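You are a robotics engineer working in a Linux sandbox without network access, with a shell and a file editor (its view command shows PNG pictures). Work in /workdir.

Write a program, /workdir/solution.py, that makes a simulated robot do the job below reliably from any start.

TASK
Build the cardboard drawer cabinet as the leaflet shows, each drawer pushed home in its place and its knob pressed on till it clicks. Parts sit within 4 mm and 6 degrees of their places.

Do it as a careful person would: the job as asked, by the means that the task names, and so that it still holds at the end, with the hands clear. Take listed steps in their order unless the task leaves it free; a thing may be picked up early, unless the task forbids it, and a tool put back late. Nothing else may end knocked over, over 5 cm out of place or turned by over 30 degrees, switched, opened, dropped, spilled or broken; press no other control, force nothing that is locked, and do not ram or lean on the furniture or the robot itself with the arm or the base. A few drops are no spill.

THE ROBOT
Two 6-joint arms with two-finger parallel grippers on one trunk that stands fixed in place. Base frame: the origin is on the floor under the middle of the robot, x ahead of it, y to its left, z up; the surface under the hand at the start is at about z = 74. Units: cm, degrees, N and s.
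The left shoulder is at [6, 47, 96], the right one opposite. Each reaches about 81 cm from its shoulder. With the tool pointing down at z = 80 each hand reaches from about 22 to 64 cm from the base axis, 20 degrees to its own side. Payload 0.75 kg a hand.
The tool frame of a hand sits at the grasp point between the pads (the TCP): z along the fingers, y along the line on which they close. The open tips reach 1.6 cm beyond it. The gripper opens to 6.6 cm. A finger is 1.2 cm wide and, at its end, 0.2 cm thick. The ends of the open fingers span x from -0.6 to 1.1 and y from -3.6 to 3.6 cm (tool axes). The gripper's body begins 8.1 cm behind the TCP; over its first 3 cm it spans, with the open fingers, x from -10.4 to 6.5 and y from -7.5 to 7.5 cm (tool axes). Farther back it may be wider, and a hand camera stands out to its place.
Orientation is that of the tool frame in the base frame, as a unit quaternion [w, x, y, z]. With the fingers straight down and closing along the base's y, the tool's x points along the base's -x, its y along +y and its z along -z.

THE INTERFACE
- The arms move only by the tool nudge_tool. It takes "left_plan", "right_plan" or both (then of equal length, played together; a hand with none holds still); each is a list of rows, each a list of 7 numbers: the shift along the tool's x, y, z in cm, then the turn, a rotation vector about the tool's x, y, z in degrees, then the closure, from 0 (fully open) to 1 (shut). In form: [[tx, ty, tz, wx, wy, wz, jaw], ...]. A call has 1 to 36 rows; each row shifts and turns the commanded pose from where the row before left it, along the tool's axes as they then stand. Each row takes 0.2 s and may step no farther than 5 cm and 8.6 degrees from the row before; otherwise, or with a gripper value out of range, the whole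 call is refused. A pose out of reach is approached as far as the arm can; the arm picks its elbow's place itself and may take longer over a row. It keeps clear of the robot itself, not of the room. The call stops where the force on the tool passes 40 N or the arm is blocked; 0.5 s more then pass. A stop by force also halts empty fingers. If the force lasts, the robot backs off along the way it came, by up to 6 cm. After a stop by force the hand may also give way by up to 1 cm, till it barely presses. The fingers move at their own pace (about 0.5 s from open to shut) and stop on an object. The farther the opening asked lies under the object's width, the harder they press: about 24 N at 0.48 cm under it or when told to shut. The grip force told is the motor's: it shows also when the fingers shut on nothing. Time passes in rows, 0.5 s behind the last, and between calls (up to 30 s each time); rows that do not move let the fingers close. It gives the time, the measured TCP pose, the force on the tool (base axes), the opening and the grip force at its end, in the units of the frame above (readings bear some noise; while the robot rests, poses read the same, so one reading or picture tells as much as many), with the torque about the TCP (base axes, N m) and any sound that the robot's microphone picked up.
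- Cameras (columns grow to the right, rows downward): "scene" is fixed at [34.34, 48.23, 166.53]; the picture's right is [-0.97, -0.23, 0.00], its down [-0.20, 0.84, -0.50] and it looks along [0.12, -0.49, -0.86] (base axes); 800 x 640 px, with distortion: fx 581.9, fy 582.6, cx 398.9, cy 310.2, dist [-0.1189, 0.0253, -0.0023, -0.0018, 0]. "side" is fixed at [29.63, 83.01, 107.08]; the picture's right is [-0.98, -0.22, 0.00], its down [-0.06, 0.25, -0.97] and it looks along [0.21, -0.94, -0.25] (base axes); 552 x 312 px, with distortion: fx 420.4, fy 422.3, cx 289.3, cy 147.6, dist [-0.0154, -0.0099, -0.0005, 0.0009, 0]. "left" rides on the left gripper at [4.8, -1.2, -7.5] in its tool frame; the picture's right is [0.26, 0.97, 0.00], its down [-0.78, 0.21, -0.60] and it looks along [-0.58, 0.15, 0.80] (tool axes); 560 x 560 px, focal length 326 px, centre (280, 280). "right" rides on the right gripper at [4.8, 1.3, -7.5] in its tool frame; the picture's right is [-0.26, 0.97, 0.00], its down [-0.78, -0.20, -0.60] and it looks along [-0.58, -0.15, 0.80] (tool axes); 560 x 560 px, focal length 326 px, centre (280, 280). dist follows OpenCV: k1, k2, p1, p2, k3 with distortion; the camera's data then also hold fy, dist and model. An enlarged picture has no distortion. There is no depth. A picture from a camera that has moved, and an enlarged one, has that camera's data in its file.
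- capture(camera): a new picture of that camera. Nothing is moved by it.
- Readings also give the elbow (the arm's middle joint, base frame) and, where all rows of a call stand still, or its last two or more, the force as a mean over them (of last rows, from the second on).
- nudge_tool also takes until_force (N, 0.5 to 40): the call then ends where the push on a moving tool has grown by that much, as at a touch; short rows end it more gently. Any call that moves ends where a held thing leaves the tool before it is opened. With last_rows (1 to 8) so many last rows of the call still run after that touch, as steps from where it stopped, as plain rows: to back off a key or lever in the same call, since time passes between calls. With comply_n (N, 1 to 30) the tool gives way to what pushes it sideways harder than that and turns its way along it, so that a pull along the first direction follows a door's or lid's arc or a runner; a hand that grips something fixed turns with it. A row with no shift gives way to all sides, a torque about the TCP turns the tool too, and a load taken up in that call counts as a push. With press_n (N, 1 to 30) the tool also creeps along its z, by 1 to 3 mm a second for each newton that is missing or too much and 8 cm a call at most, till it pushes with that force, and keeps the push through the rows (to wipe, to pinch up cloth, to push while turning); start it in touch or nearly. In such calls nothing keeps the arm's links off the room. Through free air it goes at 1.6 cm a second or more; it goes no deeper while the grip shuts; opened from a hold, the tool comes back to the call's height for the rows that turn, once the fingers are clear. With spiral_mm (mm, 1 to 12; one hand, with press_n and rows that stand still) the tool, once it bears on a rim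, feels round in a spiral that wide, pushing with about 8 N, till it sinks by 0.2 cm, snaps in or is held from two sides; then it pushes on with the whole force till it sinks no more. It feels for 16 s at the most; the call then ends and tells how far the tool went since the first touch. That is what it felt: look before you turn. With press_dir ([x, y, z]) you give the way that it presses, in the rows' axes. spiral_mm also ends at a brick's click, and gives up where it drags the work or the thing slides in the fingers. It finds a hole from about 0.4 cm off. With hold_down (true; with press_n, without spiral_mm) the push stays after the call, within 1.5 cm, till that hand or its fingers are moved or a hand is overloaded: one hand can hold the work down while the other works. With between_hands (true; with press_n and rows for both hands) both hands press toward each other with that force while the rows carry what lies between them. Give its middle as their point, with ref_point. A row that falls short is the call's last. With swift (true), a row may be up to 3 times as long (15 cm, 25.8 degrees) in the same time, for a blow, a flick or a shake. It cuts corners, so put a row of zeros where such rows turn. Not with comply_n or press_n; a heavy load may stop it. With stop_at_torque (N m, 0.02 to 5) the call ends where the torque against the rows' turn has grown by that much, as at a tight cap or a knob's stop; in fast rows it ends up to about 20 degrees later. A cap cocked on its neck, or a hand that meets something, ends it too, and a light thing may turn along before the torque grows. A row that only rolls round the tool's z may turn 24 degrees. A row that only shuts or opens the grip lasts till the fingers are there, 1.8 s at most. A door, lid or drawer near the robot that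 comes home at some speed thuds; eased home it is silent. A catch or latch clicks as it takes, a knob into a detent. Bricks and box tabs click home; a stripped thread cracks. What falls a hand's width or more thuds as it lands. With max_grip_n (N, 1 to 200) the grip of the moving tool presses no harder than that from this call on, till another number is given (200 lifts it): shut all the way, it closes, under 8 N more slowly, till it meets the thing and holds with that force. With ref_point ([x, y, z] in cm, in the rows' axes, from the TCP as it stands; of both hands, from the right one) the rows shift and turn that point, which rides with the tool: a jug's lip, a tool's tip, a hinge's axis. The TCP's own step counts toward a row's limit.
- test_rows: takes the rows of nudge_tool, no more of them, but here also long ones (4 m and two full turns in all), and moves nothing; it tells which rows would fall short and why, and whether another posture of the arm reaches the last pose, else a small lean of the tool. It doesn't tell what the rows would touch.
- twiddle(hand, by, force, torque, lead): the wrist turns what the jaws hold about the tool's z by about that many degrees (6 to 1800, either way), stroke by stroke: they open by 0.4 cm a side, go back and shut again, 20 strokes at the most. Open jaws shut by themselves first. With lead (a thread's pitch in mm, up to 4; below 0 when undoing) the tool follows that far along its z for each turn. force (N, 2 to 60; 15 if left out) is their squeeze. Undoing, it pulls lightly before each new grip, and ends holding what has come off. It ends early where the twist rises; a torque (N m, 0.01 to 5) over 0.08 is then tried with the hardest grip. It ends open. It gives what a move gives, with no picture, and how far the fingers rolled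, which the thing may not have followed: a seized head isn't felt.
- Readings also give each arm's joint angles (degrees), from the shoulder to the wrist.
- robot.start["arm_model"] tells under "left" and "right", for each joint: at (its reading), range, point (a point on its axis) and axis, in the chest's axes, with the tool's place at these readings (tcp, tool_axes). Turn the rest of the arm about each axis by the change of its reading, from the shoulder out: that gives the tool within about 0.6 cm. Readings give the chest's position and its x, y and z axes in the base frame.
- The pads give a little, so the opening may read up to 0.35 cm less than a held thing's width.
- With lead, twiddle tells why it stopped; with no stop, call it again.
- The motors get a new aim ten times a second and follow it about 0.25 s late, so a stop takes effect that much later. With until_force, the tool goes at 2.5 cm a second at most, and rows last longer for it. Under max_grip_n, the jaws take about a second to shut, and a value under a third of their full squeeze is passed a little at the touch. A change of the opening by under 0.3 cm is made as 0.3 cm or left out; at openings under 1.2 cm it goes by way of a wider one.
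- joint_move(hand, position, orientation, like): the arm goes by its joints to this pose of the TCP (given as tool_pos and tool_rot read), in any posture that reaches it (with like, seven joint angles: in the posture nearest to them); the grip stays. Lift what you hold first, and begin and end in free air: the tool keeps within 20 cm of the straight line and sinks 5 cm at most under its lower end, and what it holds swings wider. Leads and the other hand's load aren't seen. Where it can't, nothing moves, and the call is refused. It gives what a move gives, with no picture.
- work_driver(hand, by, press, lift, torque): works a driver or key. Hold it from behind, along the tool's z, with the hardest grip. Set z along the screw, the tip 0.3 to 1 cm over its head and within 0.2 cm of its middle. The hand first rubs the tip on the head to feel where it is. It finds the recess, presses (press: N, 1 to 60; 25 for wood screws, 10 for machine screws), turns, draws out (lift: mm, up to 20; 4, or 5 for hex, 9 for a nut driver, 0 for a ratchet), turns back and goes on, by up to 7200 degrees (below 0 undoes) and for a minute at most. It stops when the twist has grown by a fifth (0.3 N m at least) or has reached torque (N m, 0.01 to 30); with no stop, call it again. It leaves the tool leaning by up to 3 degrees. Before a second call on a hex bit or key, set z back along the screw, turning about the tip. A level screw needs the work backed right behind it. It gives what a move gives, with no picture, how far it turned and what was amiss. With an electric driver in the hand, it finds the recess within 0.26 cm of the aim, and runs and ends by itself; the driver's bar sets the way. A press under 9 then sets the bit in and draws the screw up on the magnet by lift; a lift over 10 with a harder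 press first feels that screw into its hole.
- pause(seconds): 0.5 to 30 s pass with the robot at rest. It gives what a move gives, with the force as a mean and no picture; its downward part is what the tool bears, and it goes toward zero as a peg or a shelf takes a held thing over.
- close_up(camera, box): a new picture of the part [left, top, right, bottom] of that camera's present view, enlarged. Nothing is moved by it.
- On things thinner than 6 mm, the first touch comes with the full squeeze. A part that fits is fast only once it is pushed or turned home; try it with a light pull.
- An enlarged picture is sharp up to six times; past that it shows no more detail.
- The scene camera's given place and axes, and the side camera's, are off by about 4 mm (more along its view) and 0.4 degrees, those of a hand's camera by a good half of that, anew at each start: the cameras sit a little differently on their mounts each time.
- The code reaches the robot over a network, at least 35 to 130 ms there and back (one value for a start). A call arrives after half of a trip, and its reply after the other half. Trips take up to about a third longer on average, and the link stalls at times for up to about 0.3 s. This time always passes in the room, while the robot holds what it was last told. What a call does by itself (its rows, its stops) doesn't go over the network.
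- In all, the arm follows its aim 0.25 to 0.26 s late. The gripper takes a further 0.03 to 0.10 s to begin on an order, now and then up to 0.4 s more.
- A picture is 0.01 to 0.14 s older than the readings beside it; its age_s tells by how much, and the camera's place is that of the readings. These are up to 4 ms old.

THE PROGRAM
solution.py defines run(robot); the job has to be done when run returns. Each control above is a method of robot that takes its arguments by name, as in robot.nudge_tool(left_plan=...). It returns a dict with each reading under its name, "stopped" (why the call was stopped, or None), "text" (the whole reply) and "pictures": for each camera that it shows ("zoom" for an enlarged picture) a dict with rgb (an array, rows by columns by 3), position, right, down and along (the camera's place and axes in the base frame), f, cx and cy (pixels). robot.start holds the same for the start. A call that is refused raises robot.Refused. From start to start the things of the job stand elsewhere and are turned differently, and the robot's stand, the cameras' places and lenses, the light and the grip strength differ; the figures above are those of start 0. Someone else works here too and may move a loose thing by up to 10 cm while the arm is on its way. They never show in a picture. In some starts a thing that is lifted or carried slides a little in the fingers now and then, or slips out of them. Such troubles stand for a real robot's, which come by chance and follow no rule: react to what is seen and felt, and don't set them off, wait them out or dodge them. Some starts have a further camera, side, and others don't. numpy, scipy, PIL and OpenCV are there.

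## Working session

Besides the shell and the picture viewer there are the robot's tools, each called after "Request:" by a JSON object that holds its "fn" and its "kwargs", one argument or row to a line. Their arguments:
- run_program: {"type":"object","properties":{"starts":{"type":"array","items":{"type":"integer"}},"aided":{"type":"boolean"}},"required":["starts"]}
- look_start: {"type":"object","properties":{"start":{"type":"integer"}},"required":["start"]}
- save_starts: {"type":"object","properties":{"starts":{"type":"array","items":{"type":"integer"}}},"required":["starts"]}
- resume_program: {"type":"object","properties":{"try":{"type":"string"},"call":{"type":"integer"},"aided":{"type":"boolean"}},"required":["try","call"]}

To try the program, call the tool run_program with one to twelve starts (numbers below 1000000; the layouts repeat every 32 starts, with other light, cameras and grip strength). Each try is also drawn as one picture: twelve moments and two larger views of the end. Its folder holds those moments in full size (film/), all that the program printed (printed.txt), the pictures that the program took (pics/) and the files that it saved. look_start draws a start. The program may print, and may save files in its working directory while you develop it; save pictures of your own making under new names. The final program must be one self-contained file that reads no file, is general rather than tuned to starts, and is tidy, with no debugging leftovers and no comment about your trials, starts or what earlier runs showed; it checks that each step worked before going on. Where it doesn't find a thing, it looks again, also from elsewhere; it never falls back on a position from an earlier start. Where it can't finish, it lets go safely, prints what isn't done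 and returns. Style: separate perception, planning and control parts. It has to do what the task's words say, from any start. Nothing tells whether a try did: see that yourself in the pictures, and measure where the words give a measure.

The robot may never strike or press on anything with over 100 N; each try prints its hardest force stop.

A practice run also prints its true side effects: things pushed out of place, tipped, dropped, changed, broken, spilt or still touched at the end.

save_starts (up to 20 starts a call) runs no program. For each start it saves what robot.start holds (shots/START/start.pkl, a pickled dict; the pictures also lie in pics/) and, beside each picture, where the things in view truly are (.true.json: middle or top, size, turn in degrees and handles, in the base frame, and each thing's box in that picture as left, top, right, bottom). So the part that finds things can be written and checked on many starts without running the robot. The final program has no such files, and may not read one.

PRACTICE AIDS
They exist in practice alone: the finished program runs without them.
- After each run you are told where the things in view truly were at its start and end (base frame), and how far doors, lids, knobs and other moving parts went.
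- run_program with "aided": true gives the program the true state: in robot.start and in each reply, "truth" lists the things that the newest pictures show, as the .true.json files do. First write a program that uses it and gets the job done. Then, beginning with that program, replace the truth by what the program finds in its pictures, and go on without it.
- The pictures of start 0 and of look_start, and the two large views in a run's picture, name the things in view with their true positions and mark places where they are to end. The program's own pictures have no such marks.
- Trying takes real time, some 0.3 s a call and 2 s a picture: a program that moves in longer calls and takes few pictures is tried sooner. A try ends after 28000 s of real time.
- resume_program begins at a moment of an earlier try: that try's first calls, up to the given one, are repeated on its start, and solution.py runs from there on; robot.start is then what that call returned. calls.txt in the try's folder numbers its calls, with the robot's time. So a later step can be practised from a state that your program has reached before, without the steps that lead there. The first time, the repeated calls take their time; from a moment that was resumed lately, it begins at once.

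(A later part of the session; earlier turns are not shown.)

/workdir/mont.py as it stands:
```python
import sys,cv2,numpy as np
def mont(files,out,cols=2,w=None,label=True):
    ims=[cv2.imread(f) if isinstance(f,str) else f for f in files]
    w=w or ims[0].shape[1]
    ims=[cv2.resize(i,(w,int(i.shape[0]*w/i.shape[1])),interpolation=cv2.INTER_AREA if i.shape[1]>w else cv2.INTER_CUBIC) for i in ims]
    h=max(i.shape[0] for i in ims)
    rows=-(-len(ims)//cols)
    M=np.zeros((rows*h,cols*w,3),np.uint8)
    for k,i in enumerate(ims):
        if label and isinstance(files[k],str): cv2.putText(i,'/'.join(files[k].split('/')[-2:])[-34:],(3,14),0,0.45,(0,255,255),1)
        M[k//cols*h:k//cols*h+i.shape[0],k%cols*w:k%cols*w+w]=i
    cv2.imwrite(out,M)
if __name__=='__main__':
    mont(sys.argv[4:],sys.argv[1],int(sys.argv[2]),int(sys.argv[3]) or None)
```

Request:
{"fn": "run_program", "kwargs": {
  "starts": [2,4,6,8,9,10,11,13,18,21,25,27],
  "aided": true
}}

```text
start 2: the program ran to its end; ended at 85 s after 31 calls; force stops 0; side effects: none; picture: runs/025_start2/film.png
truly, at the start (base frame, cm): cabinet plinth middle [56.4, -2.8, 75.7], turned 150.0 degrees; cabinet wall middle [53.3, 36.2, 77.4], turned -89.0 degrees; cabinet wall middle [53.4, 32.3, 77.4], turned -89.0 degrees; cabinet wall middle [53.4, 28.4, 77.4], turned -89.0 degrees; cabinet wall middle [53.5, 24.5, 77.4], turned -89.0 degrees; cabinet wall middle [53.5, 20.6, 77.4], turned -89.0 degrees; cabinet wall middle [53.6, 16.7, 77.4], turned -89.0 degrees; cabinet wall middle [53.7, 12.8, 77.4], turned -89.0 degrees; cabinet back middle [63.5, 24.7, 80.5], turned -89.0 degrees; cabinet deck middle [64.3, -42.5, 75.8], turned 103.0 degrees; cabinet roof middle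 [40.3, 24.3, 76.3], turned -89.0 degrees; wide blue drawer middle [50.9, -41.0, 79.1], turned -91.0 degrees; wide green drawer middle [51.0, -29.0, 79.1], turned -91.0 degrees; narrow red drawer middle [42.6, -39.3, 79.1], turned 175.0 degrees; narrow yellow drawer middle [43.6, -47.5, 79.1], turned 11.0 degrees; narrow white drawer middle [43.5, -18.1, 78.9], turned -153.0 degrees
truly, at the end (base frame, cm): cabinet plinth middle [56.4, -2.8, 75.7], turned 150.0 degrees; cabinet wall middle [53.3, 36.2, 77.4], turned -89.0 degrees; cabinet wall middle [53.4, 32.3, 77.4], turned -89.0 degrees; cabinet wall middle [53.4, 28.4, 77.4], turned -89.0 degrees; cabinet wall middle [53.5, 24.5, 77.4], turned -89.0 degrees; cabinet wall middle [53.5, 20.6, 77.4], turned -89.0 degrees; cabinet wall middle [53.6, 16.7, 77.4], turned -89.0 degrees; cabinet wall middle [53.7, 12.8, 77.4], turned -89.0 degrees; cabinet back middle [63.5, 24.7, 80.5], turned -89.0 degrees; cabinet deck middle [64.3, -42.5, 75.8], turned 103.0 degrees; cabinet roof middle [40.3, 24.3, 76.3], turned -89.0 degrees; wide blue drawer middle [50.9, -41.0, 79.1], turned -91.0 degrees; wide green drawer middle [51.0, -29.0, 79.1], turned -91.0 degrees; narrow red drawer middle [42.6, -39.3, 79.1], turned 175.0 degrees; narrow yellow drawer middle [43.6, -47.5, 79.1], turned 11.0 degrees; narrow white drawer middle [43.5, -18.1, 78.9], turned -153.0 degrees
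Could not set out the plinth this time: there is no room to build in
Could not set out the plinth this time: there is no room to build in
Could not set out the plinth this time: there is no room to build in
Could not set out the plinth this time: there is no room to build in
Could not set out the plinth this time: there is no room to build in
Could not set out the plinth this time: there is no room to build in

start 4: the program ran to its end; ended at 2100 s after 1446 calls; force stops 0; side effects: none; picture: runs/025_start4/film.png
truly, at the start (base frame, cm): cabinet plinth middle [52.6, -8.1, 75.7], turned 156.0 degrees; cabinet wall middle [46.6, 31.6, 77.4], turned -91.0 degrees; cabinet wall middle [46.5, 27.7, 77.4], turned -91.0 degrees; cabinet wall middle [46.5, 23.8, 77.4], turned -91.0 degrees; cabinet wall middle [46.4, 19.9, 77.4], turned -91.0 degrees; cabinet wall middle [46.3, 16.0, 77.4], turned -91.0 degrees; cabinet wall middle [46.3, 12.1, 77.4], turned -91.0 degrees; cabinet wall middle [46.2, 8.2, 77.4], turned -91.0 degrees; cabinet back middle [56.4, 19.7, 80.5], turned -91.0 degrees; cabinet deck middle [60.9, -46.5, 75.8], turned -122.0 degrees; cabinet roof middle [33.3, 20.1, 76.3], turned -91.0 degrees; wide blue drawer middle [45.8, -45.8, 79.1], turned -90.0 degrees; wide green drawer middle [45.8, -33.8, 79.1], turned -90.0 degrees; narrow red drawer middle [37.8, -39.8, 79.1], turned -90.0 degrees; narrow yellow drawer middle [44.3, -55.9, 78.9], turned -107.0 degrees; narrow white drawer middle [32.6, -32.4, 79.1], turned 4.0 degrees
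truly, at the end (base frame, cm): cabinet plinth middle [46.0, -7.9, 75.7], turned -109.0 degrees; cabinet wall middle [42.6, -16.9, 85.0], turned -109.0 degrees; cabinet wall middle [44.6, -10.8, 85.0], turned -109.0 degrees; cabinet wall middle [46.7, -4.8, 85.0], turned -109.0 degrees; cabinet wall middle [42.4, -16.8, 78.8], turned 71.0 degrees; cabinet wall middle [48.8, 1.3, 85.0], turned 71.0 degrees; cabinet wall middle [45.5, -7.8, 78.8], turned -109.0 degrees; cabinet wall middle [48.7, 1.4, 78.8], turned -109.0 degrees; cabinet back middle [50.3, -9.4, 81.9], turned 71.0 degrees; cabinet deck middle [45.4, -7.7, 82.1], turned -109.0 degrees; cabinet roof middle [46.1, -8.0, 88.8], turned -109.0 degrees; wide blue drawer middle [46.5, -2.9, 78.6], turned -109.0 degrees; wide green drawer middle [43.4, -12.1, 78.6], turned -109.0 degrees; narrow red drawer middle [47.1, -1.6, 84.8], turned -109.0 degrees; narrow yellow drawer middle [45.0, -7.6, 84.8], turned -109.0 degrees; narrow white drawer middle [42.9, -13.8, 84.8], turned -109.0 degrees
Could not fit the lower wall 3 this time: the wall lies otherwise than it seemed
Could not fit the upper wall 1 this time: a pose is out of the left arm's reach
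The cabinet is built.

start 6: the program ran to its end; ended at 2213 s after 1715 calls; force stops 0; side effects: cab knob1 is still touched; cab knob1 does not stay where it was left; picture: runs/025_start6/film.png
truly, at the start (base frame, cm): cabinet plinth middle [59.8, -3.3, 75.7], turned -93.0 degrees; cabinet wall middle [53.2, 35.8, 77.4], turned -89.0 degrees; cabinet wall middle [53.3, 31.9, 77.4], turned -89.0 degrees; cabinet wall middle [53.4, 28.0, 77.4], turned -89.0 degrees; cabinet wall middle [53.4, 24.1, 77.4], turned -89.0 degrees; cabinet wall middle [53.5, 20.2, 77.4], turned -89.0 degrees; cabinet wall middle [53.6, 16.3, 77.4], turned -89.0 degrees; cabinet wall middle [53.7, 12.4, 77.4], turned -89.0 degrees; cabinet back middle [63.4, 24.3, 80.5], turned -89.0 degrees; cabinet deck middle [61.8, -41.3, 75.8], turned 87.0 degrees; cabinet roof middle [40.3, 23.9, 76.3], turned -89.0 degrees; wide blue drawer middle [48.9, -42.5, 79.1], turned -89.0 degrees; wide green drawer middle [48.6, -30.5, 79.1], turned -89.0 degrees; narrow red drawer middle [40.8, -36.6, 79.1], turned -89.0 degrees; narrow yellow drawer middle [40.9, -45.8, 79.1], turned -89.0 degrees; narrow white drawer middle [40.6, -27.4, 79.1], turned -89.0 degrees
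truly, at the end (base frame, cm): cabinet plinth middle [50.0, -3.8, 75.7], turned -87.0 degrees; cabinet wall middle [50.1, -13.5, 85.0], turned -87.0 degrees; cabinet wall middle [49.8, -7.1, 85.0], turned -88.0 degrees; cabinet wall middle [49.6, -0.7, 85.0], turned -88.0 degrees; cabinet wall middle [49.2, 5.7, 85.0], turned -87.0 degrees; cabinet wall middle [50.0, -13.4, 78.8], turned 93.0 degrees; cabinet wall middle [49.5, -3.8, 78.8], turned -88.0 degrees; cabinet wall middle [49.0, 5.8, 78.8], turned -87.0 degrees; cabinet back middle [54.5, -3.6, 81.9], turned -87.0 degrees; cabinet deck middle [49.4, -3.9, 82.1], turned -88.0 degrees; cabinet roof middle [50.1, -4.0, 88.8], turned -87.0 degrees; wide blue drawer middle [48.6, 0.9, 78.6], turned -87.0 degrees; wide green drawer middle [48.9, -8.6, 78.6], turned -90.0 degrees; narrow red drawer middle [48.7, 2.4, 84.8], turned -88.0 degrees; narrow yellow drawer middle [49.0, -3.9, 84.8], turned -87.0 degrees; narrow white drawer middle [49.1, -10.3, 84.8], turned -86.0 degrees
Could not fit the green knob this time: the knob does not go in
Could not fit the green knob this time: the knob does not go in

start 8: the program ran to its end; ended at 1747 s after 1259 calls; force stops 0; side effects: none; picture: runs/025_start8/film.png
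truly, at the start (base frame, cm): cabinet plinth middle [53.3, -3.1, 75.7], turned 39.0 degrees; cabinet wall middle [53.7, 36.0, 77.4], turned -89.0 degrees; cabinet wall middle [53.7, 32.1, 77.4], turned -89.0 degrees; cabinet wall middle [53.7, 28.2, 77.4], turned -89.0 degrees; cabinet wall middle [53.8, 24.3, 77.4], turned -89.0 degrees; cabinet wall middle [53.8, 20.4, 77.4], turned -89.0 degrees; cabinet wall middle [53.9, 16.5, 77.4], turned -89.0 degrees; cabinet wall middle [53.9, 12.6, 77.4], turned -89.0 degrees; cabinet back middle [63.8, 24.4, 80.5], turned -89.0 degrees; cabinet deck middle [61.0, -34.7, 75.8], turned -87.0 degrees; cabinet roof middle [40.1, 31.1, 76.3], turned -98.0 degrees; wide blue drawer middle [51.1, -41.2, 79.1], turned -87.0 degrees; wide green drawer middle [50.6, -29.2, 79.1], turned -87.0 degrees; narrow red drawer middle [42.9, -35.5, 79.1], turned -87.0 degrees; narrow yellow drawer middle [43.3, -44.7, 79.1], turned -87.0 degrees; narrow white drawer middle [36.5, -27.5, 79.1], turned 35.0 degrees
truly, at the end (base frame, cm): cabinet plinth middle [51.0, -6.0, 75.7], turned -89.0 degrees; cabinet wall middle [52.1, -15.6, 85.0], turned -88.0 degrees; cabinet wall middle [51.8, -9.2, 85.0], turned -88.0 degrees; cabinet wall middle [51.6, -2.8, 85.0], turned -88.0 degrees; cabinet wall middle [51.4, 3.6, 85.0], turned -88.0 degrees; cabinet wall middle [51.0, -15.6, 78.8], turned 91.0 degrees; cabinet wall middle [51.0, -6.0, 78.8], turned -89.0 degrees; cabinet wall middle [51.1, 3.6, 78.8], turned -89.0 degrees; cabinet back middle [61.6, -5.8, 76.0], turned -88.0 degrees; cabinet deck middle [51.4, -6.0, 82.1], turned -88.0 degrees; cabinet roof middle [65.0, -5.6, 77.2], turned -91.0 degrees; wide blue drawer middle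 [49.7, -1.1, 78.6], turned -89.0 degrees; wide green drawer middle [50.0, -10.7, 78.6], turned -89.0 degrees; narrow red drawer middle [50.7, 0.3, 84.8], turned -89.0 degrees; narrow yellow drawer middle [51.0, -6.0, 84.8], turned -88.0 degrees; narrow white drawer middle [48.2, -12.4, 84.5], turned 91.0 degrees
Could not fit the white drawer this time: the white drawer does not sit in its place
Could not fit the white drawer this time: the white drawer does not sit in its place
Could not push the white drawer home this time: the white drawer is not to be seen
Could not push the white drawer home this time: the white drawer is not to be seen
Could not push the white drawer home this time: the white drawer does not sit in its place
Could not fit the white drawer this time: the white drawer does not sit in its place
Could not fit the white drawer this time: the right hand shut to 0.0 cm on the white drawer
Could not fit the white drawer this time: the white drawer does not sit in its place

start 9: the program ran to its end; ended at 679 s after 491 calls; force stops 0; side effects: none; picture: runs/025_start9/film.png
truly, at the start (base frame, cm): cabinet plinth middle [52.3, -3.7, 75.7], turned 119.0 degrees; cabinet wall middle [54.1, 37.3, 77.4], turned -88.0 degrees; cabinet wall middle [54.2, 33.4, 77.4], turned -88.0 degrees; cabinet wall middle [54.3, 29.5, 77.4], turned -88.0 degrees; cabinet wall middle [54.4, 25.6, 77.4], turned -88.0 degrees; cabinet wall middle [54.6, 21.7, 77.4], turned -88.0 degrees; cabinet wall middle [54.7, 17.8, 77.4], turned -88.0 degrees; cabinet wall middle [54.8, 13.9, 77.4], turned -88.0 degrees; cabinet back middle [64.4, 25.9, 80.5], turned -88.0 degrees; cabinet deck middle [65.9, -40.3, 75.8], turned -115.0 degrees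; cabinet roof middle [41.3, 25.2, 76.3], turned -88.0 degrees; wide blue drawer middle [50.8, -40.8, 79.1], turned -90.0 degrees; wide green drawer middle [50.8, -28.8, 79.1], turned -90.0 degrees; narrow red drawer middle [41.8, -40.8, 79.1], turned -61.0 degrees; narrow yellow drawer middle [45.5, -50.7, 78.9], turned -169.0 degrees; narrow white drawer middle [42.8, -25.6, 79.1], turned -90.0 degrees
truly, at the end (base frame, cm): cabinet plinth middle [46.0, -6.1, 75.7], turned -108.0 degrees; cabinet wall middle [42.6, -15.1, 85.0], turned -108.0 degrees; cabinet wall middle [44.5, -9.0, 85.0], turned -108.0 degrees; cabinet wall middle [46.7, -3.0, 85.0], turned -108.0 degrees; cabinet wall middle [48.7, 3.1, 85.0], turned -108.0 degrees; cabinet wall middle [42.7, -15.2, 78.8], turned -108.0 degrees; cabinet wall middle [45.6, -5.9, 78.8], turned -108.0 degrees; cabinet wall middle [48.6, 3.1, 78.8], turned -108.0 degrees; cabinet back middle [50.3, -7.4, 81.9], turned 72.0 degrees; cabinet deck middle [45.3, -5.9, 82.1], turned -108.0 degrees; cabinet roof middle [41.3, 25.1, 76.3], turned -88.0 degrees; wide blue drawer middle [50.8, -40.9, 79.1], turned -90.0 degrees; wide green drawer middle [50.8, -28.9, 79.1], turned -90.0 degrees; narrow red drawer middle [41.8, -40.9, 79.1], turned -61.0 degrees; narrow yellow drawer middle [45.6, -50.8, 78.9], turned -168.0 degrees; narrow white drawer middle [42.8, -25.7, 79.1], turned -90.0 degrees
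Could not fit the roof this time: there is no way to move the roof
Could not fit the roof this time: there is no way to move the roof
Could not fit the roof this time: there is no way to move the roof
Could not fit the roof this time: there is no way to move the roof
Could not fit the roof this time: there is no way to move the roof
Could not fit the roof this time: there is no way to move the roof

start 10: the program ran to its end; ended at 2239 s after 1509 calls; force stops 0; side effects: none; picture: runs/025_start10/film.png
truly, at the start (base frame, cm): cabinet plinth middle [53.7, -11.2, 75.7], turned -64.0 degrees; cabinet wall middle [49.0, 31.9, 77.4], turned -88.0 degrees; cabinet wall middle [49.1, 28.0, 77.4], turned -88.0 degrees; cabinet wall middle [49.2, 24.1, 77.4], turned -88.0 degrees; cabinet wall middle [49.4, 20.2, 77.4], turned -88.0 degrees; cabinet wall middle [49.5, 16.3, 77.4], turned -88.0 degrees; cabinet wall middle [49.6, 12.4, 77.4], turned -88.0 degrees; cabinet wall middle [49.8, 8.5, 77.4], turned -88.0 degrees; cabinet back middle [59.4, 20.6, 80.5], turned -88.0 degrees; cabinet deck middle [57.4, -41.4, 75.8], turned -92.0 degrees; cabinet roof middle [36.2, 19.8, 76.3], turned -88.0 degrees; wide blue drawer middle [43.8, -46.6, 79.1], turned -93.0 degrees; wide green drawer middle [44.5, -34.7, 79.1], turned -93.0 degrees; narrow red drawer middle [36.1, -40.2, 79.1], turned -93.0 degrees; narrow yellow drawer middle [36.6, -52.2, 79.1], turned -94.0 degrees; narrow white drawer middle [36.1, -23.7, 78.9], turned -155.0 degrees
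truly, at the end (base frame, cm): cabinet plinth middle [50.7, -8.1, 75.7], turned -108.0 degrees; cabinet wall middle [47.2, -17.1, 85.0], turned -108.0 degrees; cabinet wall middle [49.3, -11.0, 85.0], turned -109.0 degrees; cabinet wall middle [51.3, -4.9, 85.0], turned -109.0 degrees; cabinet wall middle [53.3, 1.2, 85.0], turned -109.0 degrees; cabinet wall middle [47.1, -17.1, 78.8], turned 72.0 degrees; cabinet wall middle [50.2, -7.9, 78.8], turned -108.0 degrees; cabinet wall middle [53.2, 1.1, 78.8], turned -108.0 degrees; cabinet back middle [55.0, -9.5, 81.9], turned 72.0 degrees; cabinet deck middle [50.1, -7.9, 82.1], turned -108.0 degrees; cabinet roof middle [50.6, -8.1, 88.8], turned -108.0 degrees; wide blue drawer middle [51.0, -3.2, 78.6], turned -110.0 degrees; wide green drawer middle [48.1, -12.2, 78.6], turned -109.0 degrees; narrow red drawer middle [51.6, -1.6, 84.8], turned -108.0 degrees; narrow yellow drawer middle [49.6, -7.6, 84.8], turned -109.0 degrees; narrow white drawer middle [47.6, -13.7, 84.8], turned -109.0 degrees
Could not fit the upper wall 4 this time: the wall does not go in as it is held
The cabinet is built.

start 11: the program ran to its end; ended at 1810 s after 1275 calls; force stops 0; side effects: cab knob1 is still touched; cab knob1 does not stay where it was left; picture: runs/025_start11/film.png
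truly, at the start (base frame, cm): cabinet plinth middle [53.4, -10.9, 75.7], turned -138.0 degrees; cabinet wall middle [48.8, 31.9, 77.4], turned -90.0 degrees; cabinet wall middle [48.8, 28.0, 77.4], turned -90.0 degrees; cabinet wall middle [48.8, 24.1, 77.4], turned -90.0 degrees; cabinet wall middle [48.8, 20.2, 77.4], turned -90.0 degrees; cabinet wall middle [48.8, 16.3, 77.4], turned -90.0 degrees; cabinet wall middle [48.8, 12.4, 77.4], turned -90.0 degrees; cabinet wall middle [48.8, 8.5, 77.4], turned -90.0 degrees; cabinet back middle [58.8, 20.2, 80.5], turned -90.0 degrees; cabinet deck middle [57.9, -49.5, 75.8], turned -103.0 degrees; cabinet roof middle [35.6, 18.8, 76.3], turned -89.0 degrees; wide blue drawer middle [45.9, -47.0, 79.1], turned -93.0 degrees; wide green drawer middle [46.6, -35.0, 79.1], turned -93.0 degrees; narrow red drawer middle [37.2, -41.9, 79.1], turned 178.0 degrees; narrow yellow drawer middle [36.7, -50.8, 79.1], turned 147.0 degrees; narrow white drawer middle [38.3, -27.6, 79.1], turned 39.0 degrees
truly, at the end (base frame, cm): cabinet plinth middle [51.0, -14.5, 75.7], turned -148.0 degrees; cabinet wall middle [43.9, -21.3, 85.0], turned -149.0 degrees; cabinet wall middle [49.3, -17.9, 85.0], turned -149.0 degrees; cabinet wall middle [54.8, -14.7, 85.0], turned -148.0 degrees; cabinet wall middle [60.3, -11.3, 85.0], turned -149.0 degrees; cabinet wall middle [42.6, -19.2, 78.8], turned 32.0 degrees; cabinet wall middle [50.9, -14.3, 78.8], turned -149.0 degrees; cabinet wall middle [59.0, -9.2, 78.8], turned -149.0 degrees; cabinet back middle [56.7, -23.7, 76.3], turned 32.0 degrees; cabinet deck middle [51.9, -15.9, 82.1], turned -149.0 degrees; cabinet roof middle [53.7, -19.0, 88.8], turned -149.0 degrees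; wide blue drawer middle [54.2, -10.8, 78.6], turned -149.0 degrees; wide green drawer middle [46.3, -15.7, 78.6], turned -148.0 degrees; narrow red drawer middle [57.1, -12.1, 84.8], turned -150.0 degrees; narrow yellow drawer middle [51.6, -15.7, 84.8], turned -149.0 degrees; narrow white drawer middle [46.3, -18.9, 84.8], turned -149.0 degrees
Could not fit the lower wall 3 this time: the wall lies otherwise than it seemed
Could not fit the upper wall 2 this time: the wall lies otherwise than it seemed
Could not fit the upper wall 3 this time: the wall lies otherwise than it seemed
Could not fit the blue drawer this time: the blue drawer has slipped out of the left hand
Could not fit the blue drawer this time: the blue drawer is not where it was
Could not push the yellow drawer home this time: the right arm finds no way out
Could not fit the white drawer this time: the right hand shut to 0.0 cm on the white drawer
Could not fit the white drawer this time: the right arm finds no way
Could not fit the white drawer this time: the right arm finds no way
Could not fit the white drawer this time: the right arm finds no way out
Could not fit the blue knob this time: the cabinet cannot be held down
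Could not fit the blue knob this time: the cabinet cannot be held down
Could not fit the blue knob this time: the cabinet cannot be held down
Could not fit the blue knob this time: the knob does not go in as it is held
Could not fit the blue knob this time: there is no way to move the knob
Could not fit the blue knob this time: there is no way to move the knob

start 13: the program ran to its end; ended at 562 s after 426 calls; force stops 0; side effects: none; picture: runs/025_start13/film.png
truly, at the start (base frame, cm): cabinet plinth middle [54.1, -2.7, 75.7], turned -111.0 degrees; cabinet wall middle [48.8, 36.9, 77.4], turned -90.0 degrees; cabinet wall middle [48.8, 33.0, 77.4], turned -90.0 degrees; cabinet wall middle [48.8, 29.1, 77.4], turned -90.0 degrees; cabinet wall middle [48.8, 25.2, 77.4], turned -90.0 degrees; cabinet wall middle [48.8, 21.3, 77.4], turned -90.0 degrees; cabinet wall middle [48.8, 17.4, 77.4], turned -90.0 degrees; cabinet wall middle [48.8, 13.5, 77.4], turned -90.0 degrees; cabinet back middle [58.8, 25.2, 80.5], turned -90.0 degrees; cabinet deck middle [60.6, -30.9, 75.8], turned -87.0 degrees; cabinet roof middle [35.7, 25.2, 76.3], turned -90.0 degrees; wide blue drawer middle [46.6, -41.5, 79.1], turned -87.0 degrees; wide green drawer middle [45.6, -28.6, 79.1], turned 97.0 degrees; narrow red drawer middle [38.2, -36.0, 79.1], turned -87.0 degrees; narrow yellow drawer middle [38.8, -45.2, 79.1], turned -87.0 degrees; narrow white drawer middle [36.4, -23.5, 79.1], turned 51.0 degrees
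truly, at the end (base frame, cm): cabinet plinth middle [54.1, -2.8, 75.7], turned -111.0 degrees; cabinet wall middle [50.4, -11.6, 85.0], turned -111.0 degrees; cabinet wall middle [52.6, -5.6, 85.0], turned -111.0 degrees; cabinet wall middle [55.0, 0.3, 85.0], turned -111.0 degrees; cabinet wall middle [57.3, 6.3, 85.0], turned 69.0 degrees; cabinet wall middle [50.4, -11.6, 78.8], turned -111.0 degrees; cabinet wall middle [53.8, -2.6, 78.8], turned -111.0 degrees; cabinet wall middle [57.3, 6.3, 78.8], turned -111.0 degrees; cabinet back middle [58.4, -4.3, 81.9], turned 69.0 degrees; cabinet deck middle [53.5, -2.5, 82.1], turned -111.0 degrees; cabinet roof middle [35.4, 25.3, 76.3], turned -90.0 degrees; wide blue drawer middle [46.6, -41.5, 79.1], turned -87.0 degrees; wide green drawer middle [45.6, -28.6, 79.1], turned 97.0 degrees; narrow red drawer middle [38.2, -36.0, 79.1], turned -87.0 degrees; narrow yellow drawer middle [38.8, -45.2, 79.1], turned -87.0 degrees; narrow white drawer middle [36.4, -23.5, 79.1], turned 51.0 degrees
Could not fit the roof this time: the left arm finds no way
Could not fit the roof this time: the left arm finds no way
Could not fit the roof this time: the left arm finds no way
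Could not fit the roof this time: the left arm finds no way
Could not fit the roof this time: the left arm finds no way
Could not fit the roof this time: the left arm finds no way

start 18: the program ran to its end; ended at 2714 s after 1912 calls; force stops 0; side effects: none; picture: runs/025_start18/film.png
truly, at the start (base frame, cm): cabinet plinth middle [52.7, -4.2, 75.7], turned -152.0 degrees; cabinet wall middle [53.8, 36.9, 77.4], turned -90.0 degrees; cabinet wall middle [53.8, 33.0, 77.4], turned -90.0 degrees; cabinet wall middle [53.8, 29.1, 77.4], turned -90.0 degrees; cabinet wall middle [53.8, 25.2, 77.4], turned -90.0 degrees; cabinet wall middle [53.8, 21.3, 77.4], turned -90.0 degrees; cabinet wall middle [53.8, 17.4, 77.4], turned -90.0 degrees; cabinet wall middle [53.8, 13.5, 77.4], turned -90.0 degrees; cabinet back middle [63.8, 25.2, 80.5], turned -90.0 degrees; cabinet deck middle [64.6, -35.3, 75.8], turned 77.0 degrees; cabinet roof middle [40.7, 25.2, 76.3], turned -90.0 degrees; wide blue drawer middle [50.8, -40.8, 79.1], turned -90.0 degrees; wide green drawer middle [50.8, -28.8, 79.1], turned -90.0 degrees; narrow red drawer middle [42.8, -34.8, 79.1], turned -90.0 degrees; narrow yellow drawer middle [49.0, -50.9, 78.9], turned -148.0 degrees; narrow white drawer middle [42.8, -25.6, 79.1], turned -90.0 degrees
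truly, at the end (base frame, cm): cabinet plinth middle [49.7, -3.2, 75.7], turned -90.0 degrees; cabinet wall middle [49.9, -12.8, 85.0], turned -90.0 degrees; cabinet wall middle [49.9, -6.4, 85.0], turned -90.0 degrees; cabinet wall middle [49.9, 0.0, 85.0], turned -90.0 degrees; cabinet wall middle [50.0, 6.4, 85.0], turned -91.0 degrees; cabinet wall middle [49.2, -12.8, 78.8], turned 90.0 degrees; cabinet wall middle [49.2, -3.2, 78.8], turned -90.0 degrees; cabinet wall middle [49.2, 6.4, 78.8], turned -90.0 degrees; cabinet back middle [60.3, -3.0, 76.0], turned -90.0 degrees; cabinet deck middle [49.7, -3.2, 82.1], turned -90.0 degrees; cabinet roof middle [49.8, -3.2, 88.9], turned -91.0 degrees; wide blue drawer middle [48.5, 1.6, 78.6], turned -90.0 degrees; wide green drawer middle [48.6, -7.9, 78.6], turned -89.0 degrees; narrow red drawer middle [49.3, 3.1, 84.8], turned -91.0 degrees; narrow yellow drawer middle [49.3, -3.3, 84.8], turned -90.0 degrees; narrow white drawer middle [49.3, -9.6, 84.8], turned -90.0 degrees
Could not fit the red knob this time: the knob does not go in as it is held
Could not push the yellow drawer home this time: the yellow drawer is not to be seen
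The cabinet is built.

start 21: the program ran to its end; ended at 2133 s after 1468 calls; force stops 0; side effects: none; picture: runs/025_start21/film.png
truly, at the start (base frame, cm): cabinet plinth middle [54.0, -9.4, 75.7], turned 45.0 degrees; cabinet wall middle [48.7, 32.3, 77.4], turned -90.0 degrees; cabinet wall middle [48.7, 28.4, 77.4], turned -90.0 degrees; cabinet wall middle [48.7, 24.5, 77.4], turned -90.0 degrees; cabinet wall middle [48.7, 20.6, 77.4], turned -90.0 degrees; cabinet wall middle [48.7, 16.7, 77.4], turned -90.0 degrees; cabinet wall middle [48.7, 12.8, 77.4], turned -90.0 degrees; cabinet wall middle [48.7, 8.9, 77.4], turned -90.0 degrees; cabinet back middle [58.7, 20.6, 80.5], turned -90.0 degrees; cabinet deck middle [60.9, -45.6, 75.8], turned -95.0 degrees; cabinet roof middle [35.6, 20.7, 76.3], turned -90.0 degrees; wide blue drawer middle [45.5, -46.0, 79.1], turned 74.0 degrees; wide green drawer middle [45.4, -34.9, 79.1], turned -88.0 degrees; narrow red drawer middle [37.6, -41.1, 79.1], turned -88.0 degrees; narrow yellow drawer middle [37.9, -50.3, 79.1], turned -88.0 degrees; narrow white drawer middle [31.0, -24.4, 78.5], turned -90.0 degrees
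truly, at the end (base frame, cm): cabinet plinth middle [51.2, -6.0, 75.7], turned -97.0 degrees; cabinet wall middle [49.6, -15.4, 85.0], turned -97.0 degrees; cabinet wall middle [50.3, -9.1, 85.0], turned -97.0 degrees; cabinet wall middle [51.1, -2.7, 85.0], turned -97.0 degrees; cabinet wall middle [51.8, 3.6, 85.0], turned -97.0 degrees; cabinet wall middle [49.5, -15.4, 78.8], turned 83.0 degrees; cabinet wall middle [50.6, -5.9, 78.8], turned -97.0 degrees; cabinet wall middle [51.9, 3.6, 78.8], turned -97.0 degrees; cabinet back middle [55.6, -6.5, 81.9], turned -97.0 degrees; cabinet deck middle [50.5, -5.8, 82.1], turned -97.0 degrees; cabinet roof middle [51.0, -6.0, 88.8], turned -97.0 degrees; wide blue drawer middle [50.6, -1.0, 78.6], turned -97.0 degrees; wide green drawer middle [49.5, -10.5, 78.6], turned -97.0 degrees; narrow red drawer middle [50.6, 0.5, 84.8], turned -97.0 degrees; narrow yellow drawer middle [49.9, -5.8, 84.8], turned -97.0 degrees; narrow white drawer middle [49.2, -12.1, 84.8], turned -97.0 degrees
Could not fit the back this time: the back does not sit in its place
Could not fit the back this time: the back lies otherwise than it seemed
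Could not fit the white drawer this time: the white drawer does not go in as it is held
Could not fit the green knob this time: the right hand shut to 0.0 cm on the knob
Could not fit the green knob this time: the right hand shut to 0.0 cm on the knob
Could not fit the green knob this time: the knob does not go in as it is held
The cabinet is built.

start 25: the program ran to its end; ended at 1750 s after 1016 calls; force stops 1, the hardest at 40 N; side effects: none; picture: runs/025_start25/film.png
truly, at the start (base frame, cm): cabinet plinth middle [53.4, -11.0, 75.7], turned -141.0 degrees; cabinet wall middle [49.8, 31.5, 77.4], turned -93.0 degrees; cabinet wall middle [49.6, 27.6, 77.4], turned -93.0 degrees; cabinet wall middle [49.4, 23.7, 77.4], turned -93.0 degrees; cabinet wall middle [49.2, 19.8, 77.4], turned -93.0 degrees; cabinet wall middle [49.1, 15.9, 77.4], turned -93.0 degrees; cabinet wall middle [48.9, 12.1, 77.4], turned -93.0 degrees; cabinet wall middle [48.7, 8.2, 77.4], turned -93.0 degrees; cabinet back middle [59.2, 19.4, 80.5], turned -93.0 degrees; cabinet deck middle [59.6, -47.2, 75.8], turned 104.0 degrees; cabinet roof middle [37.3, 24.9, 76.3], turned 87.0 degrees; wide blue drawer middle [45.8, -45.8, 79.1], turned -90.0 degrees; wide green drawer middle [45.8, -33.8, 79.1], turned -90.0 degrees; narrow red drawer middle [37.4, -42.4, 79.1], turned 28.0 degrees; narrow yellow drawer middle [36.4, -52.1, 79.1], turned -129.0 degrees; narrow white drawer middle [37.8, -30.6, 79.1], turned -90.0 degrees
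truly, at the end (base frame, cm): cabinet plinth middle [48.7, -14.3, 75.7], turned -141.0 degrees; cabinet wall middle [40.8, -19.9, 85.0], turned -142.0 degrees; cabinet wall middle [45.8, -16.0, 85.0], turned -142.0 degrees; cabinet wall middle [50.9, -12.0, 85.0], turned -141.0 degrees; cabinet wall middle [55.9, -8.1, 85.0], turned -142.0 degrees; cabinet wall middle [40.9, -20.0, 78.8], turned -142.0 degrees; cabinet wall middle [48.4, -13.9, 78.8], turned 38.0 degrees; cabinet wall middle [55.9, -7.9, 78.8], turned -141.0 degrees; cabinet back middle [51.9, -18.2, 82.0], turned 39.0 degrees; cabinet deck middle [48.2, -13.8, 82.1], turned -142.0 degrees; cabinet roof middle [49.5, -15.6, 88.9], turned -141.0 degrees; wide blue drawer middle [51.8, -10.4, 78.6], turned -141.0 degrees; wide green drawer middle [44.2, -16.4, 78.6], turned -142.0 degrees; narrow red drawer middle [51.3, -7.0, 84.5], turned 64.0 degrees; narrow yellow drawer middle [36.4, -52.1, 79.1], turned -129.0 degrees; narrow white drawer middle [37.8, -30.6, 79.1], turned -90.0 degrees
Could not fit the roof this time: the left arm was stopped: stopped in row 2 (left hand): the force on the tool passed its limit at 40 N (the readings are from after the stop); the commanded pose is now the measured one
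Could not fit the roof this time: a pose is out of the left arm's reach
Could not fit the roof this time: a pose is out of the left arm's reach
Could not fit the red drawer this time: the red drawer does not sit in its place
Could not fit the red drawer this time: the red drawer is not where it was
Could not fit the red drawer this time: the red drawer is not where it was
Could not fit the red drawer this time: the red drawer is not where it was
Could not fit the red drawer this time: the cabinet is nowhere to be seen
Could not fit the red drawer this time: the cabinet is nowhere to be seen

start 27: the program ran to its end; ended at 2233 s after 1524 calls; force stops 0; side effects: none; picture: runs/025_start27/film.png
truly, at the start (base frame, cm): cabinet plinth middle [55.2, -6.1, 75.7], turned 16.0 degrees; cabinet wall middle [53.5, 36.6, 77.4], turned -89.0 degrees; cabinet wall middle [53.6, 32.7, 77.4], turned -89.0 degrees; cabinet wall middle [53.6, 28.8, 77.4], turned -89.0 degrees; cabinet wall middle [53.7, 24.9, 77.4], turned -89.0 degrees; cabinet wall middle [53.7, 21.0, 77.4], turned -89.0 degrees; cabinet wall middle [53.8, 17.1, 77.4], turned -89.0 degrees; cabinet wall middle [53.8, 13.2, 77.4], turned -89.0 degrees; cabinet back middle [63.7, 25.0, 80.5], turned -89.0 degrees; cabinet deck middle [60.8, -34.1, 75.8], turned -86.0 degrees; cabinet roof middle [40.5, 24.7, 76.3], turned -89.0 degrees; wide blue drawer middle [51.1, -40.7, 79.1], turned -86.0 degrees; wide green drawer middle [50.3, -28.7, 79.1], turned -86.0 degrees; narrow red drawer middle [42.7, -35.2, 79.1], turned -86.0 degrees; narrow yellow drawer middle [43.3, -44.4, 79.1], turned -86.0 degrees; narrow white drawer middle [42.6, -27.2, 79.1], turned 135.0 degrees
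truly, at the end (base frame, cm): cabinet plinth middle [48.2, -4.1, 75.7], turned -91.0 degrees; cabinet wall middle [47.7, -13.7, 85.0], turned -91.0 degrees; cabinet wall middle [47.7, -7.3, 85.0], turned -91.0 degrees; cabinet wall middle [47.8, -0.9, 85.0], turned -91.0 degrees; cabinet wall middle [47.8, 5.5, 85.0], turned -90.0 degrees; cabinet wall middle [47.6, -13.7, 78.8], turned 89.0 degrees; cabinet wall middle [47.6, -4.1, 78.8], turned -91.0 degrees; cabinet wall middle [47.7, 5.5, 78.8], turned -91.0 degrees; cabinet back middle [52.7, -4.2, 81.9], turned -90.0 degrees; cabinet deck middle [47.5, -4.1, 82.1], turned -90.0 degrees; cabinet roof middle [48.1, -4.2, 88.8], turned -91.0 degrees; wide blue drawer middle [47.1, 0.8, 78.6], turned -90.0 degrees; wide green drawer middle [47.0, -9.0, 78.6], turned -91.0 degrees; narrow red drawer middle [47.1, 2.3, 84.8], turned -91.0 degrees; narrow yellow drawer middle [47.0, -4.2, 84.8], turned -91.0 degrees; narrow white drawer middle [46.9, -10.5, 84.8], turned -91.0 degrees
Could not fit the roof this time: the roof does not go in as it is held
Could not fit the green knob this time: the right hand shut to 0.0 cm on the knob
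Could not fit the green knob this time: the knob is not where it was
The cabinet is built.
```

```bash
cd /workdir; cat > dev/trk.py <<'EOF'
"""per step: true offsets of back, deck, roof relative to the plinth"""
import sys,re
name=None
for l in open('/workdir/runs/%s/log.txt'%sys.argv[1]):
    if l.startswith('== '): name=l[3:].strip(); name=re.sub(r' real=\d+','',name); sb=''
    if 'SETBACK' in l: sb=l[11:60].strip()
    if 'TRUTH' in l:
        m=[x for x in re.findall(r'(back|deck|roof)(\[[^\]]*\]) y(-?\d+) t(\d+)',l)]
        p=re.search(r'plinth (\[.*?\]) (\S+)',l)
        if len(sys.argv)<3 or m and m[-1][0]=='roof' or sys.argv[2]=='all': print(name.ljust(42),p.group(1)[1:-7],p.group(2)[:-2],' '.join(a[0]+re.sub(r'\s+',' ',b)+(('t'+d) if d!='0' else '') for a,b,c,d in m),sb)
EOF
python dev/trk.py 025_start8 r; python dev/trk.py 025_start18 r
```

```text
roof t=707 call=520                        50.6, -5.9 -90 b[-0.1 4.5 7.9]t1 d[-0.1 -0.9 8.1] r[-0.2 -0.2 14.8] 
blue drawer t=806 call=587                 50.9, -6.0 -89 b[-0.1 4.5 7.9] d[-0. -0.9 8.1] r[-0.2 -0.1 14.8] 
push blue drawer home t=916 call=669       50.9, -6.0 -89 b[-0.1 4.6 7.9] d[-0. -0.8 8.1] r[-0.2 0.1 14.8] 
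green drawer t=964 call=701                50.9, -6.0 -89 b[-0.1 4.6 7.9] d[-0. -0.8 8.1] r[-0.2 0.1 14.8] 
push green drawer home t=1057 call=774     50.9, -6.0 -89 b[-0.1 4.6 7.9] d[-0. -0.7 8.1] r[-0.1 0.1 14.8] 
red drawer t=1087 call=795                 50.9, -6.0 -89 b[-0.1 4.6 7.9] d[-0. -0.7 8.1] r[-0.1 0.1 14.8] 
push red drawer home t=1164 call=849       50.9, -6.0 -89 b[-0.1 4.6 7.9] d[-0. -0.7 8.1] r[-0.1 0.1 14.8] 
yellow drawer t=1202 call=871              50.9, -6.0 -89 b[-0.1 4.6 7.9] d[-0. -0.7 8.1] r[-0.1 0.1 14.8] 
push yellow drawer home t=1272 call=925    50.9, -6.0 -89 b[-0.1 4.6 7.9]t1 d[-0. -0.6 8.1] r[-0.1 0.1 14.8] 
white drawer t=1293 call=944               51.0, -6.0 -89 b[-0.1 6.5 8.3]t21 d[-0. -0.8 8.1] r[-0.5 4.4 15.3]t2 the white drawer does not sit in its place t=1370
roof t=756 call=540                        49.7, -3.1 -90 b[0.1 4.5 7.9] d[ 0.1 -1. 8.1] r[ 0.2 -0.1 14.8] 
blue drawer t=822 call=585                 49.7, -3.1 -90 b[0.1 4.5 7.9] d[ 0.1 -1. 8.1] r[ 0.2 -0.1 14.8] 
push blue drawer home t=919 call=653       49.7, -3.1 -90 b[0. 4.5 7.9] d[ 0.1 -0.9 8.1] r[ 0.1 0. 14.8] 
green drawer t=968 call=686                49.7, -3.1 -90 b[0. 4.5 7.9] d[ 0.1 -0.9 8.1] r[ 0.1 0. 14.8] 
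push green drawer home t=1063 call=760     49.7, -3.1 -90 b[0. 4.5 7.9] d[ 0.1 -0.9 8.1] r[ 0.1 0. 14.8] 
red drawer t=1090 call=780                 49.7, -3.1 -90 b[0. 4.5 7.9] d[ 0.1 -0.9 8.1] r[ 0.1 0. 14.8] 
push red drawer home t=1162 call=829       49.7, -3.1 -90 b[0. 4.5 7.9] d[ 0.1 -0.8 8.1] r[ 0.1 0.1 14.8] 
yellow drawer t=1205 call=852              49.7, -3.1 -90 b[0. 4.5 7.9] d[ 0.1 -0.8 8.1] r[ 0.1 0.1 14.8] 
push yellow drawer home t=1285 call=911    49.7, -3.1 -90 b[0. 4.5 7.9] d[ 0.1 -0.8 8.1] r[ 0.1 0.1 14.8] 
white drawer t=1322 call=936               49.7, -3.1 -90 b[0. 4.5 7.9] d[ 0.1 -0.8 8.1] r[ 0.1 0.1 14.8] 
push white drawer home t=1398 call=989     49.7, -3.1 -90 b[0. 4.5 7.9] d[ 0.1 -0.8 8.1] r[ 0.1 0.1 14.8] 
blue knob t=1420 call=1010                 49.6, -3.2 -90 b[-0.1 4.6 7.9] d[ 0. -0.6 8.1] r[ 0. 0.2 14.8] 
green knob t=1504 call=1062                49.6, -3.2 -90 b[-0.1 4.6 7.9]t1 d[ 0. -0.6 8.1] r[ 0.3 0.3 14.8] 
red knob t=1581 call=1111                  49.6, -3.2 -90 b[-0.1 4.6 7.9]t1 d[ 0. -0.6 8.1] r[ 0.3 0.3 14.8] the knob does not go in as it is held t=1611 call
red knob t=1611 call=1127                  49.7, -3.2 -90 b[-0.1 4.9 7.9]t5 d[ 0. -0.4 8.1] r[ 0. 0.9 14.8] 
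yellow knob t=1816 call=1274               49.7, -3.2 -90 b[-0.1 7. 8.2]t25 d[-0.1 1.5 8.1] r[ 0.1 4.8 14.8] 
white knob t=2158 call=1554                49.7, -3.2 -90 d[0. 1.6 8.1] r[ 0. 5.3 14.8] 
push white drawer home t=2261 call=1626    49.7, -3.2 -90 d[0. 1.6 8.1] r[ 0. 5.3 14.8] 
straighten cabinet t=2281 call=1642        49.7, -3.2 -90 d[ 0. -0.1 8.1] r[ 0. -0.2 14.8] 
check cabinet t=2328 call=1678             49.7, -3.2 -90 d[ 0. -0.1 8.1] r[ 0. -0.2 14.8] 
push red drawer home t=2368 call=1690      49.7, -3.2 -90 d[0. 0. 8.1] r[ 0. 0.5 14.8] 
push yellow drawer home t=2406 call=1718   49.7, -3.2 -90 d[0. 0. 8.1] r[ 0. 0.6 14.8] 
push white drawer home t=2443 call=1744    49.7, -3.2 -90 d[0. 0. 8.1] r[ 0. 0.8 14.8] 
straighten cabinet t=2491 call=1776        49.7, -3.2 -90 d[0. 0. 8.1] r[-0.1 -0.1 14.9]t2 
check cabinet t=2536 call=1808             49.7, -3.2 -90 d[0. 0. 8.1] r[-0.1 -0.1 14.9]t2 
push red drawer home t=2571 call=1820      49.7, -3.2 -90 d[0. 0. 8.1] r[ 0. 0.1 14.9]t2 
push yellow drawer home t=2607 call=1846   49.7, -3.2 -90 d[0. 0. 8.1] r[ 0. 0.1 14.9]t2 the yellow drawer is not to be seen t=2623 call=1
push yellow drawer home t=2623 call=1855   49.7, -3.2 -90 d[0. 0. 8.1] r[ 0. 0.1 14.9]t2 
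push white drawer home t=2648 call=1877    49.7, -3.2 -90 d[0. 0. 8.1] r[ 0. 0.1 14.9]t2 
check cabinet t=2680 call=1900             49.7, -3.2 -90 d[0. 0. 8.1] r[ 0. 0.1 14.9]t2 
```

```bash
cd /workdir; awk '/^== white drawer t=1293/{f=1} f{print} /SETBACK/&&f{exit}' runs/025_start8/log.txt | grep -v " -- " | awk '/^   #/{k=$1 $3; if(seen[k]++) next} {print}' | grep -E "route|advance|watcher|white|roof|SETB|fit|shut" | cut -c1-150 | tail -62
```

```text
  post_watcher  white drawer  t=1320 call=958 real=3261
    watcher ['left', 'right'] [37.  6. 97.]
   #457 left roof s0.59 n237 c0.79 ok [ 0.09  0.03 -0.09] [ 0.4 -0.2 -0.3]
   #458 right roof s0.63 n168 c0.13 ok [0.04 0.   0.02] [ 0.5 -0.  -0.2]
   #459 scene roof s0.84 n100 c0.90 ok [ 0.02 -0.01 -0.  ] [0.  0.2 0.1]
   #460 side roof s0.61 n440 c0.76 ok [-0.    0.01 -0.02] [-0.3  0.   0. ]
   #457 left white drawer(held) s0.33 n370 c0.81 ok [-0.03  0.03  0.29] [-0.4  0.4  0.3]
   #458 right white drawer(held) s0.84 n326 c0.90 ok [-0.   -0.05 -0.26] [-0.5 -0.4 -0.4]
   #459 scene white drawer(held) s0.26 n385 c0.86 NO [-0.14 -0.04 -0.1 ] [ 0.4 -0.   0.7]
   #460 side white drawer(held) s0.22 n204 c0.55 NO [0.01 0.   0.01] [0.1 0.3 0.1]
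   #461 left roof s0.60 n238 c0.79 ok [ 0.06  0.01 -0.06] [ 0.3 -0.2 -0.2]
   #462 right roof s0.87 n31 c0.37 ok [0.01 0.01 0.03] [-0.1  0.2 -0. ]
   #461 left white drawer(held) s0.31 n368 c0.76 ok [0.04 0.05 0.09] [-0.2  0.2  0.4]
   #462 right white drawer(held) s0.78 n323 c0.87 ok [-0.05 -0.05 -0.21] [-0.2 -0.5 -0.3]
   #463 left roof s0.60 n239 c0.78 ok [ 0.05  0.   -0.06] [ 0.3 -0.2 -0.2]
   #464 right roof s0.87 n27 c0.46 ok [-0.02 -0.02  0.03] [-0.1  0.1  0. ]
   #463 left white drawer(held) s0.34 n371 c0.77 ok [0.03 0.04 0.06] [-0.2  0.3  0.3]
   #464 right white drawer(held) s0.78 n330 c0.89 ok [-0.06 -0.06 -0.18] [-0.  -0.4 -0.2]
   advance from [-0.17 -8.54  0.32  0.  ] call=975
   #465 left roof s0.57 n237 c0.80 ok [ 0.07  0.04 -0.06] [ 0.4 -0.3 -0.2]
   #467 scene roof s0.73 n98 c0.90 ok [-0.    0.03  0.01] [-0.   0.2  0.2]
   #465 left white drawer(held) s0.38 n318 c0.79 ok [0.22 0.05 0.29] [-0.1  0.2  0.3]
   #466 right white drawer(held) s0.38 n316 c0.54 ok [-0.06 -0.04 -0.36] [-0.9  0.3 -0.7]
   #467 scene white drawer(held) s0.34 n401 c0.78 ok [ 0.03 -0.17 -0.07] [ 0.6 -1.   0.2]
   advanced to [ 0.12 -7.65  0.46  0.  ] turn [ 0.1 -0.   0. ] short 4.86 asked [ 0.   -7.5   0.25]
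   advance from [ 0.12 -7.65  0.46  0.  ] call=979
   #468 left roof s0.34 n227 c0.65 ok [-0.04  0.23  0.1 ] [0.2 0.1 0.2]
   #470 scene roof s0.33 n96 c0.82 ok [-0.07  0.12  0.03] [-0.3 -0.1  0.9]
   #468 left white drawer(held) s0.38 n302 c0.83 ok [-0.11  0.06  0.4 ] [ 1.5 -1.7  0.4]
   #469 right white drawer(held) s0.09 n304 c0.31 NO [-0.11 -0.11  0.03] [-0.3  0.5 -0.2]
   #470 scene white drawer(held) s0.28 n409 c0.75 NO [-0.13  0.08  0.03] [0.1 0.3 0.4]
   advanced to [ 0.23 -6.61  0.19  0.  ] turn [ 0.5 -0.7  0.1] short 3.85 asked [ 0.   -6.6   0.25]
   advance from [ 0.23 -6.61  0.19  0.  ] call=983
   #471 left roof s0.22 n221 c0.41 NO [ 0.04 -0.25  0.03] [-0.3 -0.3  0.1]
   #473 scene roof s0.26 n82 c0.69 NO [-0.1   0.08 -0.04] [ 0.   0.2 -0.1]
   #471 left white drawer(held) s0.26 n282 c0.84 NO [0.13 0.03 0.25] [ 1.8  0.3 -0.3]
   #472 right white drawer(held) s0.81 n245 c0.89 ok [-0.17  0.01 -0.09] [-0.3  0.2  0.2]
   #473 scene white drawer(held) s0.34 n409 c0.87 ok [-0.19  0.05 -0.1 ] [ 1.2 -0.1 -0.3]
   advanced to [-0.13 -5.73  0.12  0.  ] turn [0.3 0.2 0.7] short 2.98 asked [ 0.   -5.3   0.25]
   advance from [-0.13 -5.73  0.12  0.  ] call=987
   #474 left roof s0.21 n147 c0.51 NO [0.02 0.22 0.06] [ 0.  -0.1  0. ]
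   #476 scene roof s0.41 n86 c0.79 ok [-0.05  0.43  0.02] [-0.1 -0.1  0.9]
   #474 left white drawer(held) s0.35 n285 c0.84 ok [-0.1  -0.05  0.35] [4.7 0.4 1.8]
   #475 right white drawer(held) s0.69 n122 c0.84 ok [-0.03  0.01 -0.02] [ 0.2 -3.1 -0.3]
   #476 scene white drawer(held) s0.26 n420 c0.93 NO [-0.15 -0.   -0.03] [ 0.1 -0.4  0.3]
   advanced to [-0.33 -4.92  1.03  0.  ] turn [ 5.1 -1.5  2. ] short 2.44 asked [ 0.08 -5.1   0.33]
   advance from [-0.33 -4.92  1.03  0.  ] call=991
   #477 left roof s0.17 n127 c0.22 NO [0.03 0.1  0.11] [-0.  -0.1 -0.1]
   #479 scene roof s0.10 n104 c0.49 NO [ 0.22 -0.01  0.09] [-0.1 -0.3  0.1]
   #477 left white drawer(held) s0.34 n207 c0.83 ok [-0.09 -0.03  0.29] [ 5.8 -1.   0.9]
   #478 right white drawer(held) s0.71 n117 c0.90 ok [-0.03 -0.08  0.1 ] [-0.  -1.1  0. ]
   #479 scene white drawer(held) s0.31 n301 c0.88 ok [-0.03  0.06  0.03] [-0.1 -0.   0.3]
   advanced to [-0.62 -3.25  1.03  0.  ] turn [ 5.7 -2.3  1.3] short 0.75 asked [ 0.   -2.8   0.18]
  inspect white drawer white drawer   t=1370 call=997 real=3475
   #480 left roof s0.69 n91 c0.64 ok [-0.05  0.28 -0.01] [ 0.3 -1.   1. ]
   #482 scene roof s0.82 n88 c0.82 ok [-0.07  0.09  0.04] [ 1.8 -0.6  0.8]
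   #483 side roof s0.15 n454 c0.62 NO [-0.11 -0.26 -0.01] [-0.1 -0.3  0.2]
   #480 left white drawer s0.24 n219 c0.54 NO [0.03 0.09 0.29] [-1.3  0.  -0.8]
   #481 right white drawer s0.36 n148 c0.79 ok [-0.21 -0.29 -0.26] [ 1.5  0.1 -2. ]
   #482 scene white drawer s0.06 n397 c0.63 NO [-0.03  0.1   0.03] [-0.1  0.   0.2]
   #483 side white drawer s0.10 n120 c0.64 NO [-0.08  0.02 -0.16] [-0.4  0.   0.3]
!! SETBACK the white drawer does not sit in its place t=1370 call=1001
```

```bash
cd /workdir; cd runs/025_start8; python ../../mont.py ../../v/m.png 3 480 o/463.jpg o/464.jpg o/465.jpg o/468.jpg o/469.jpg o/471.jpg; grep -E "tell_dir|route|found white|pick white" log.txt | tail -12 | cut -c1-150
```

```text
  route fit r w0.48 tilt64 c0.9F 0.5s
  route pick r w0.48 tilt76 c0.7F | fit r w0.48 tilt77 c0.7F 1.0s
 pick white drawer  t=1437 call=1051 real=3647
  route fit r w0.48 tilt76 c0.7F 0.6s
  route pick r w0.48 tilt76 c0.8F | fit r w0.48 tilt76 c0.7F 1.5s
 pick white drawer  t=1560 call=1140 real=3934
  route fit r w0.48 tilt76 c0.7F 0.6s
  route pick r w0.48 tilt50 c0.8 | fit r w0.48 tilt49 c0.8 1.0s
 pick white drawer  t=1636 call=1195 real=4103
  route pick r w0.48 tilt76 c0.9F | fit r w0.48 tilt75 c1.0F 2.0s
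 pick white drawer  t=1668 call=1207 real=4143
  route fit r w0.48 tilt75 c1.0F 0.8s
```

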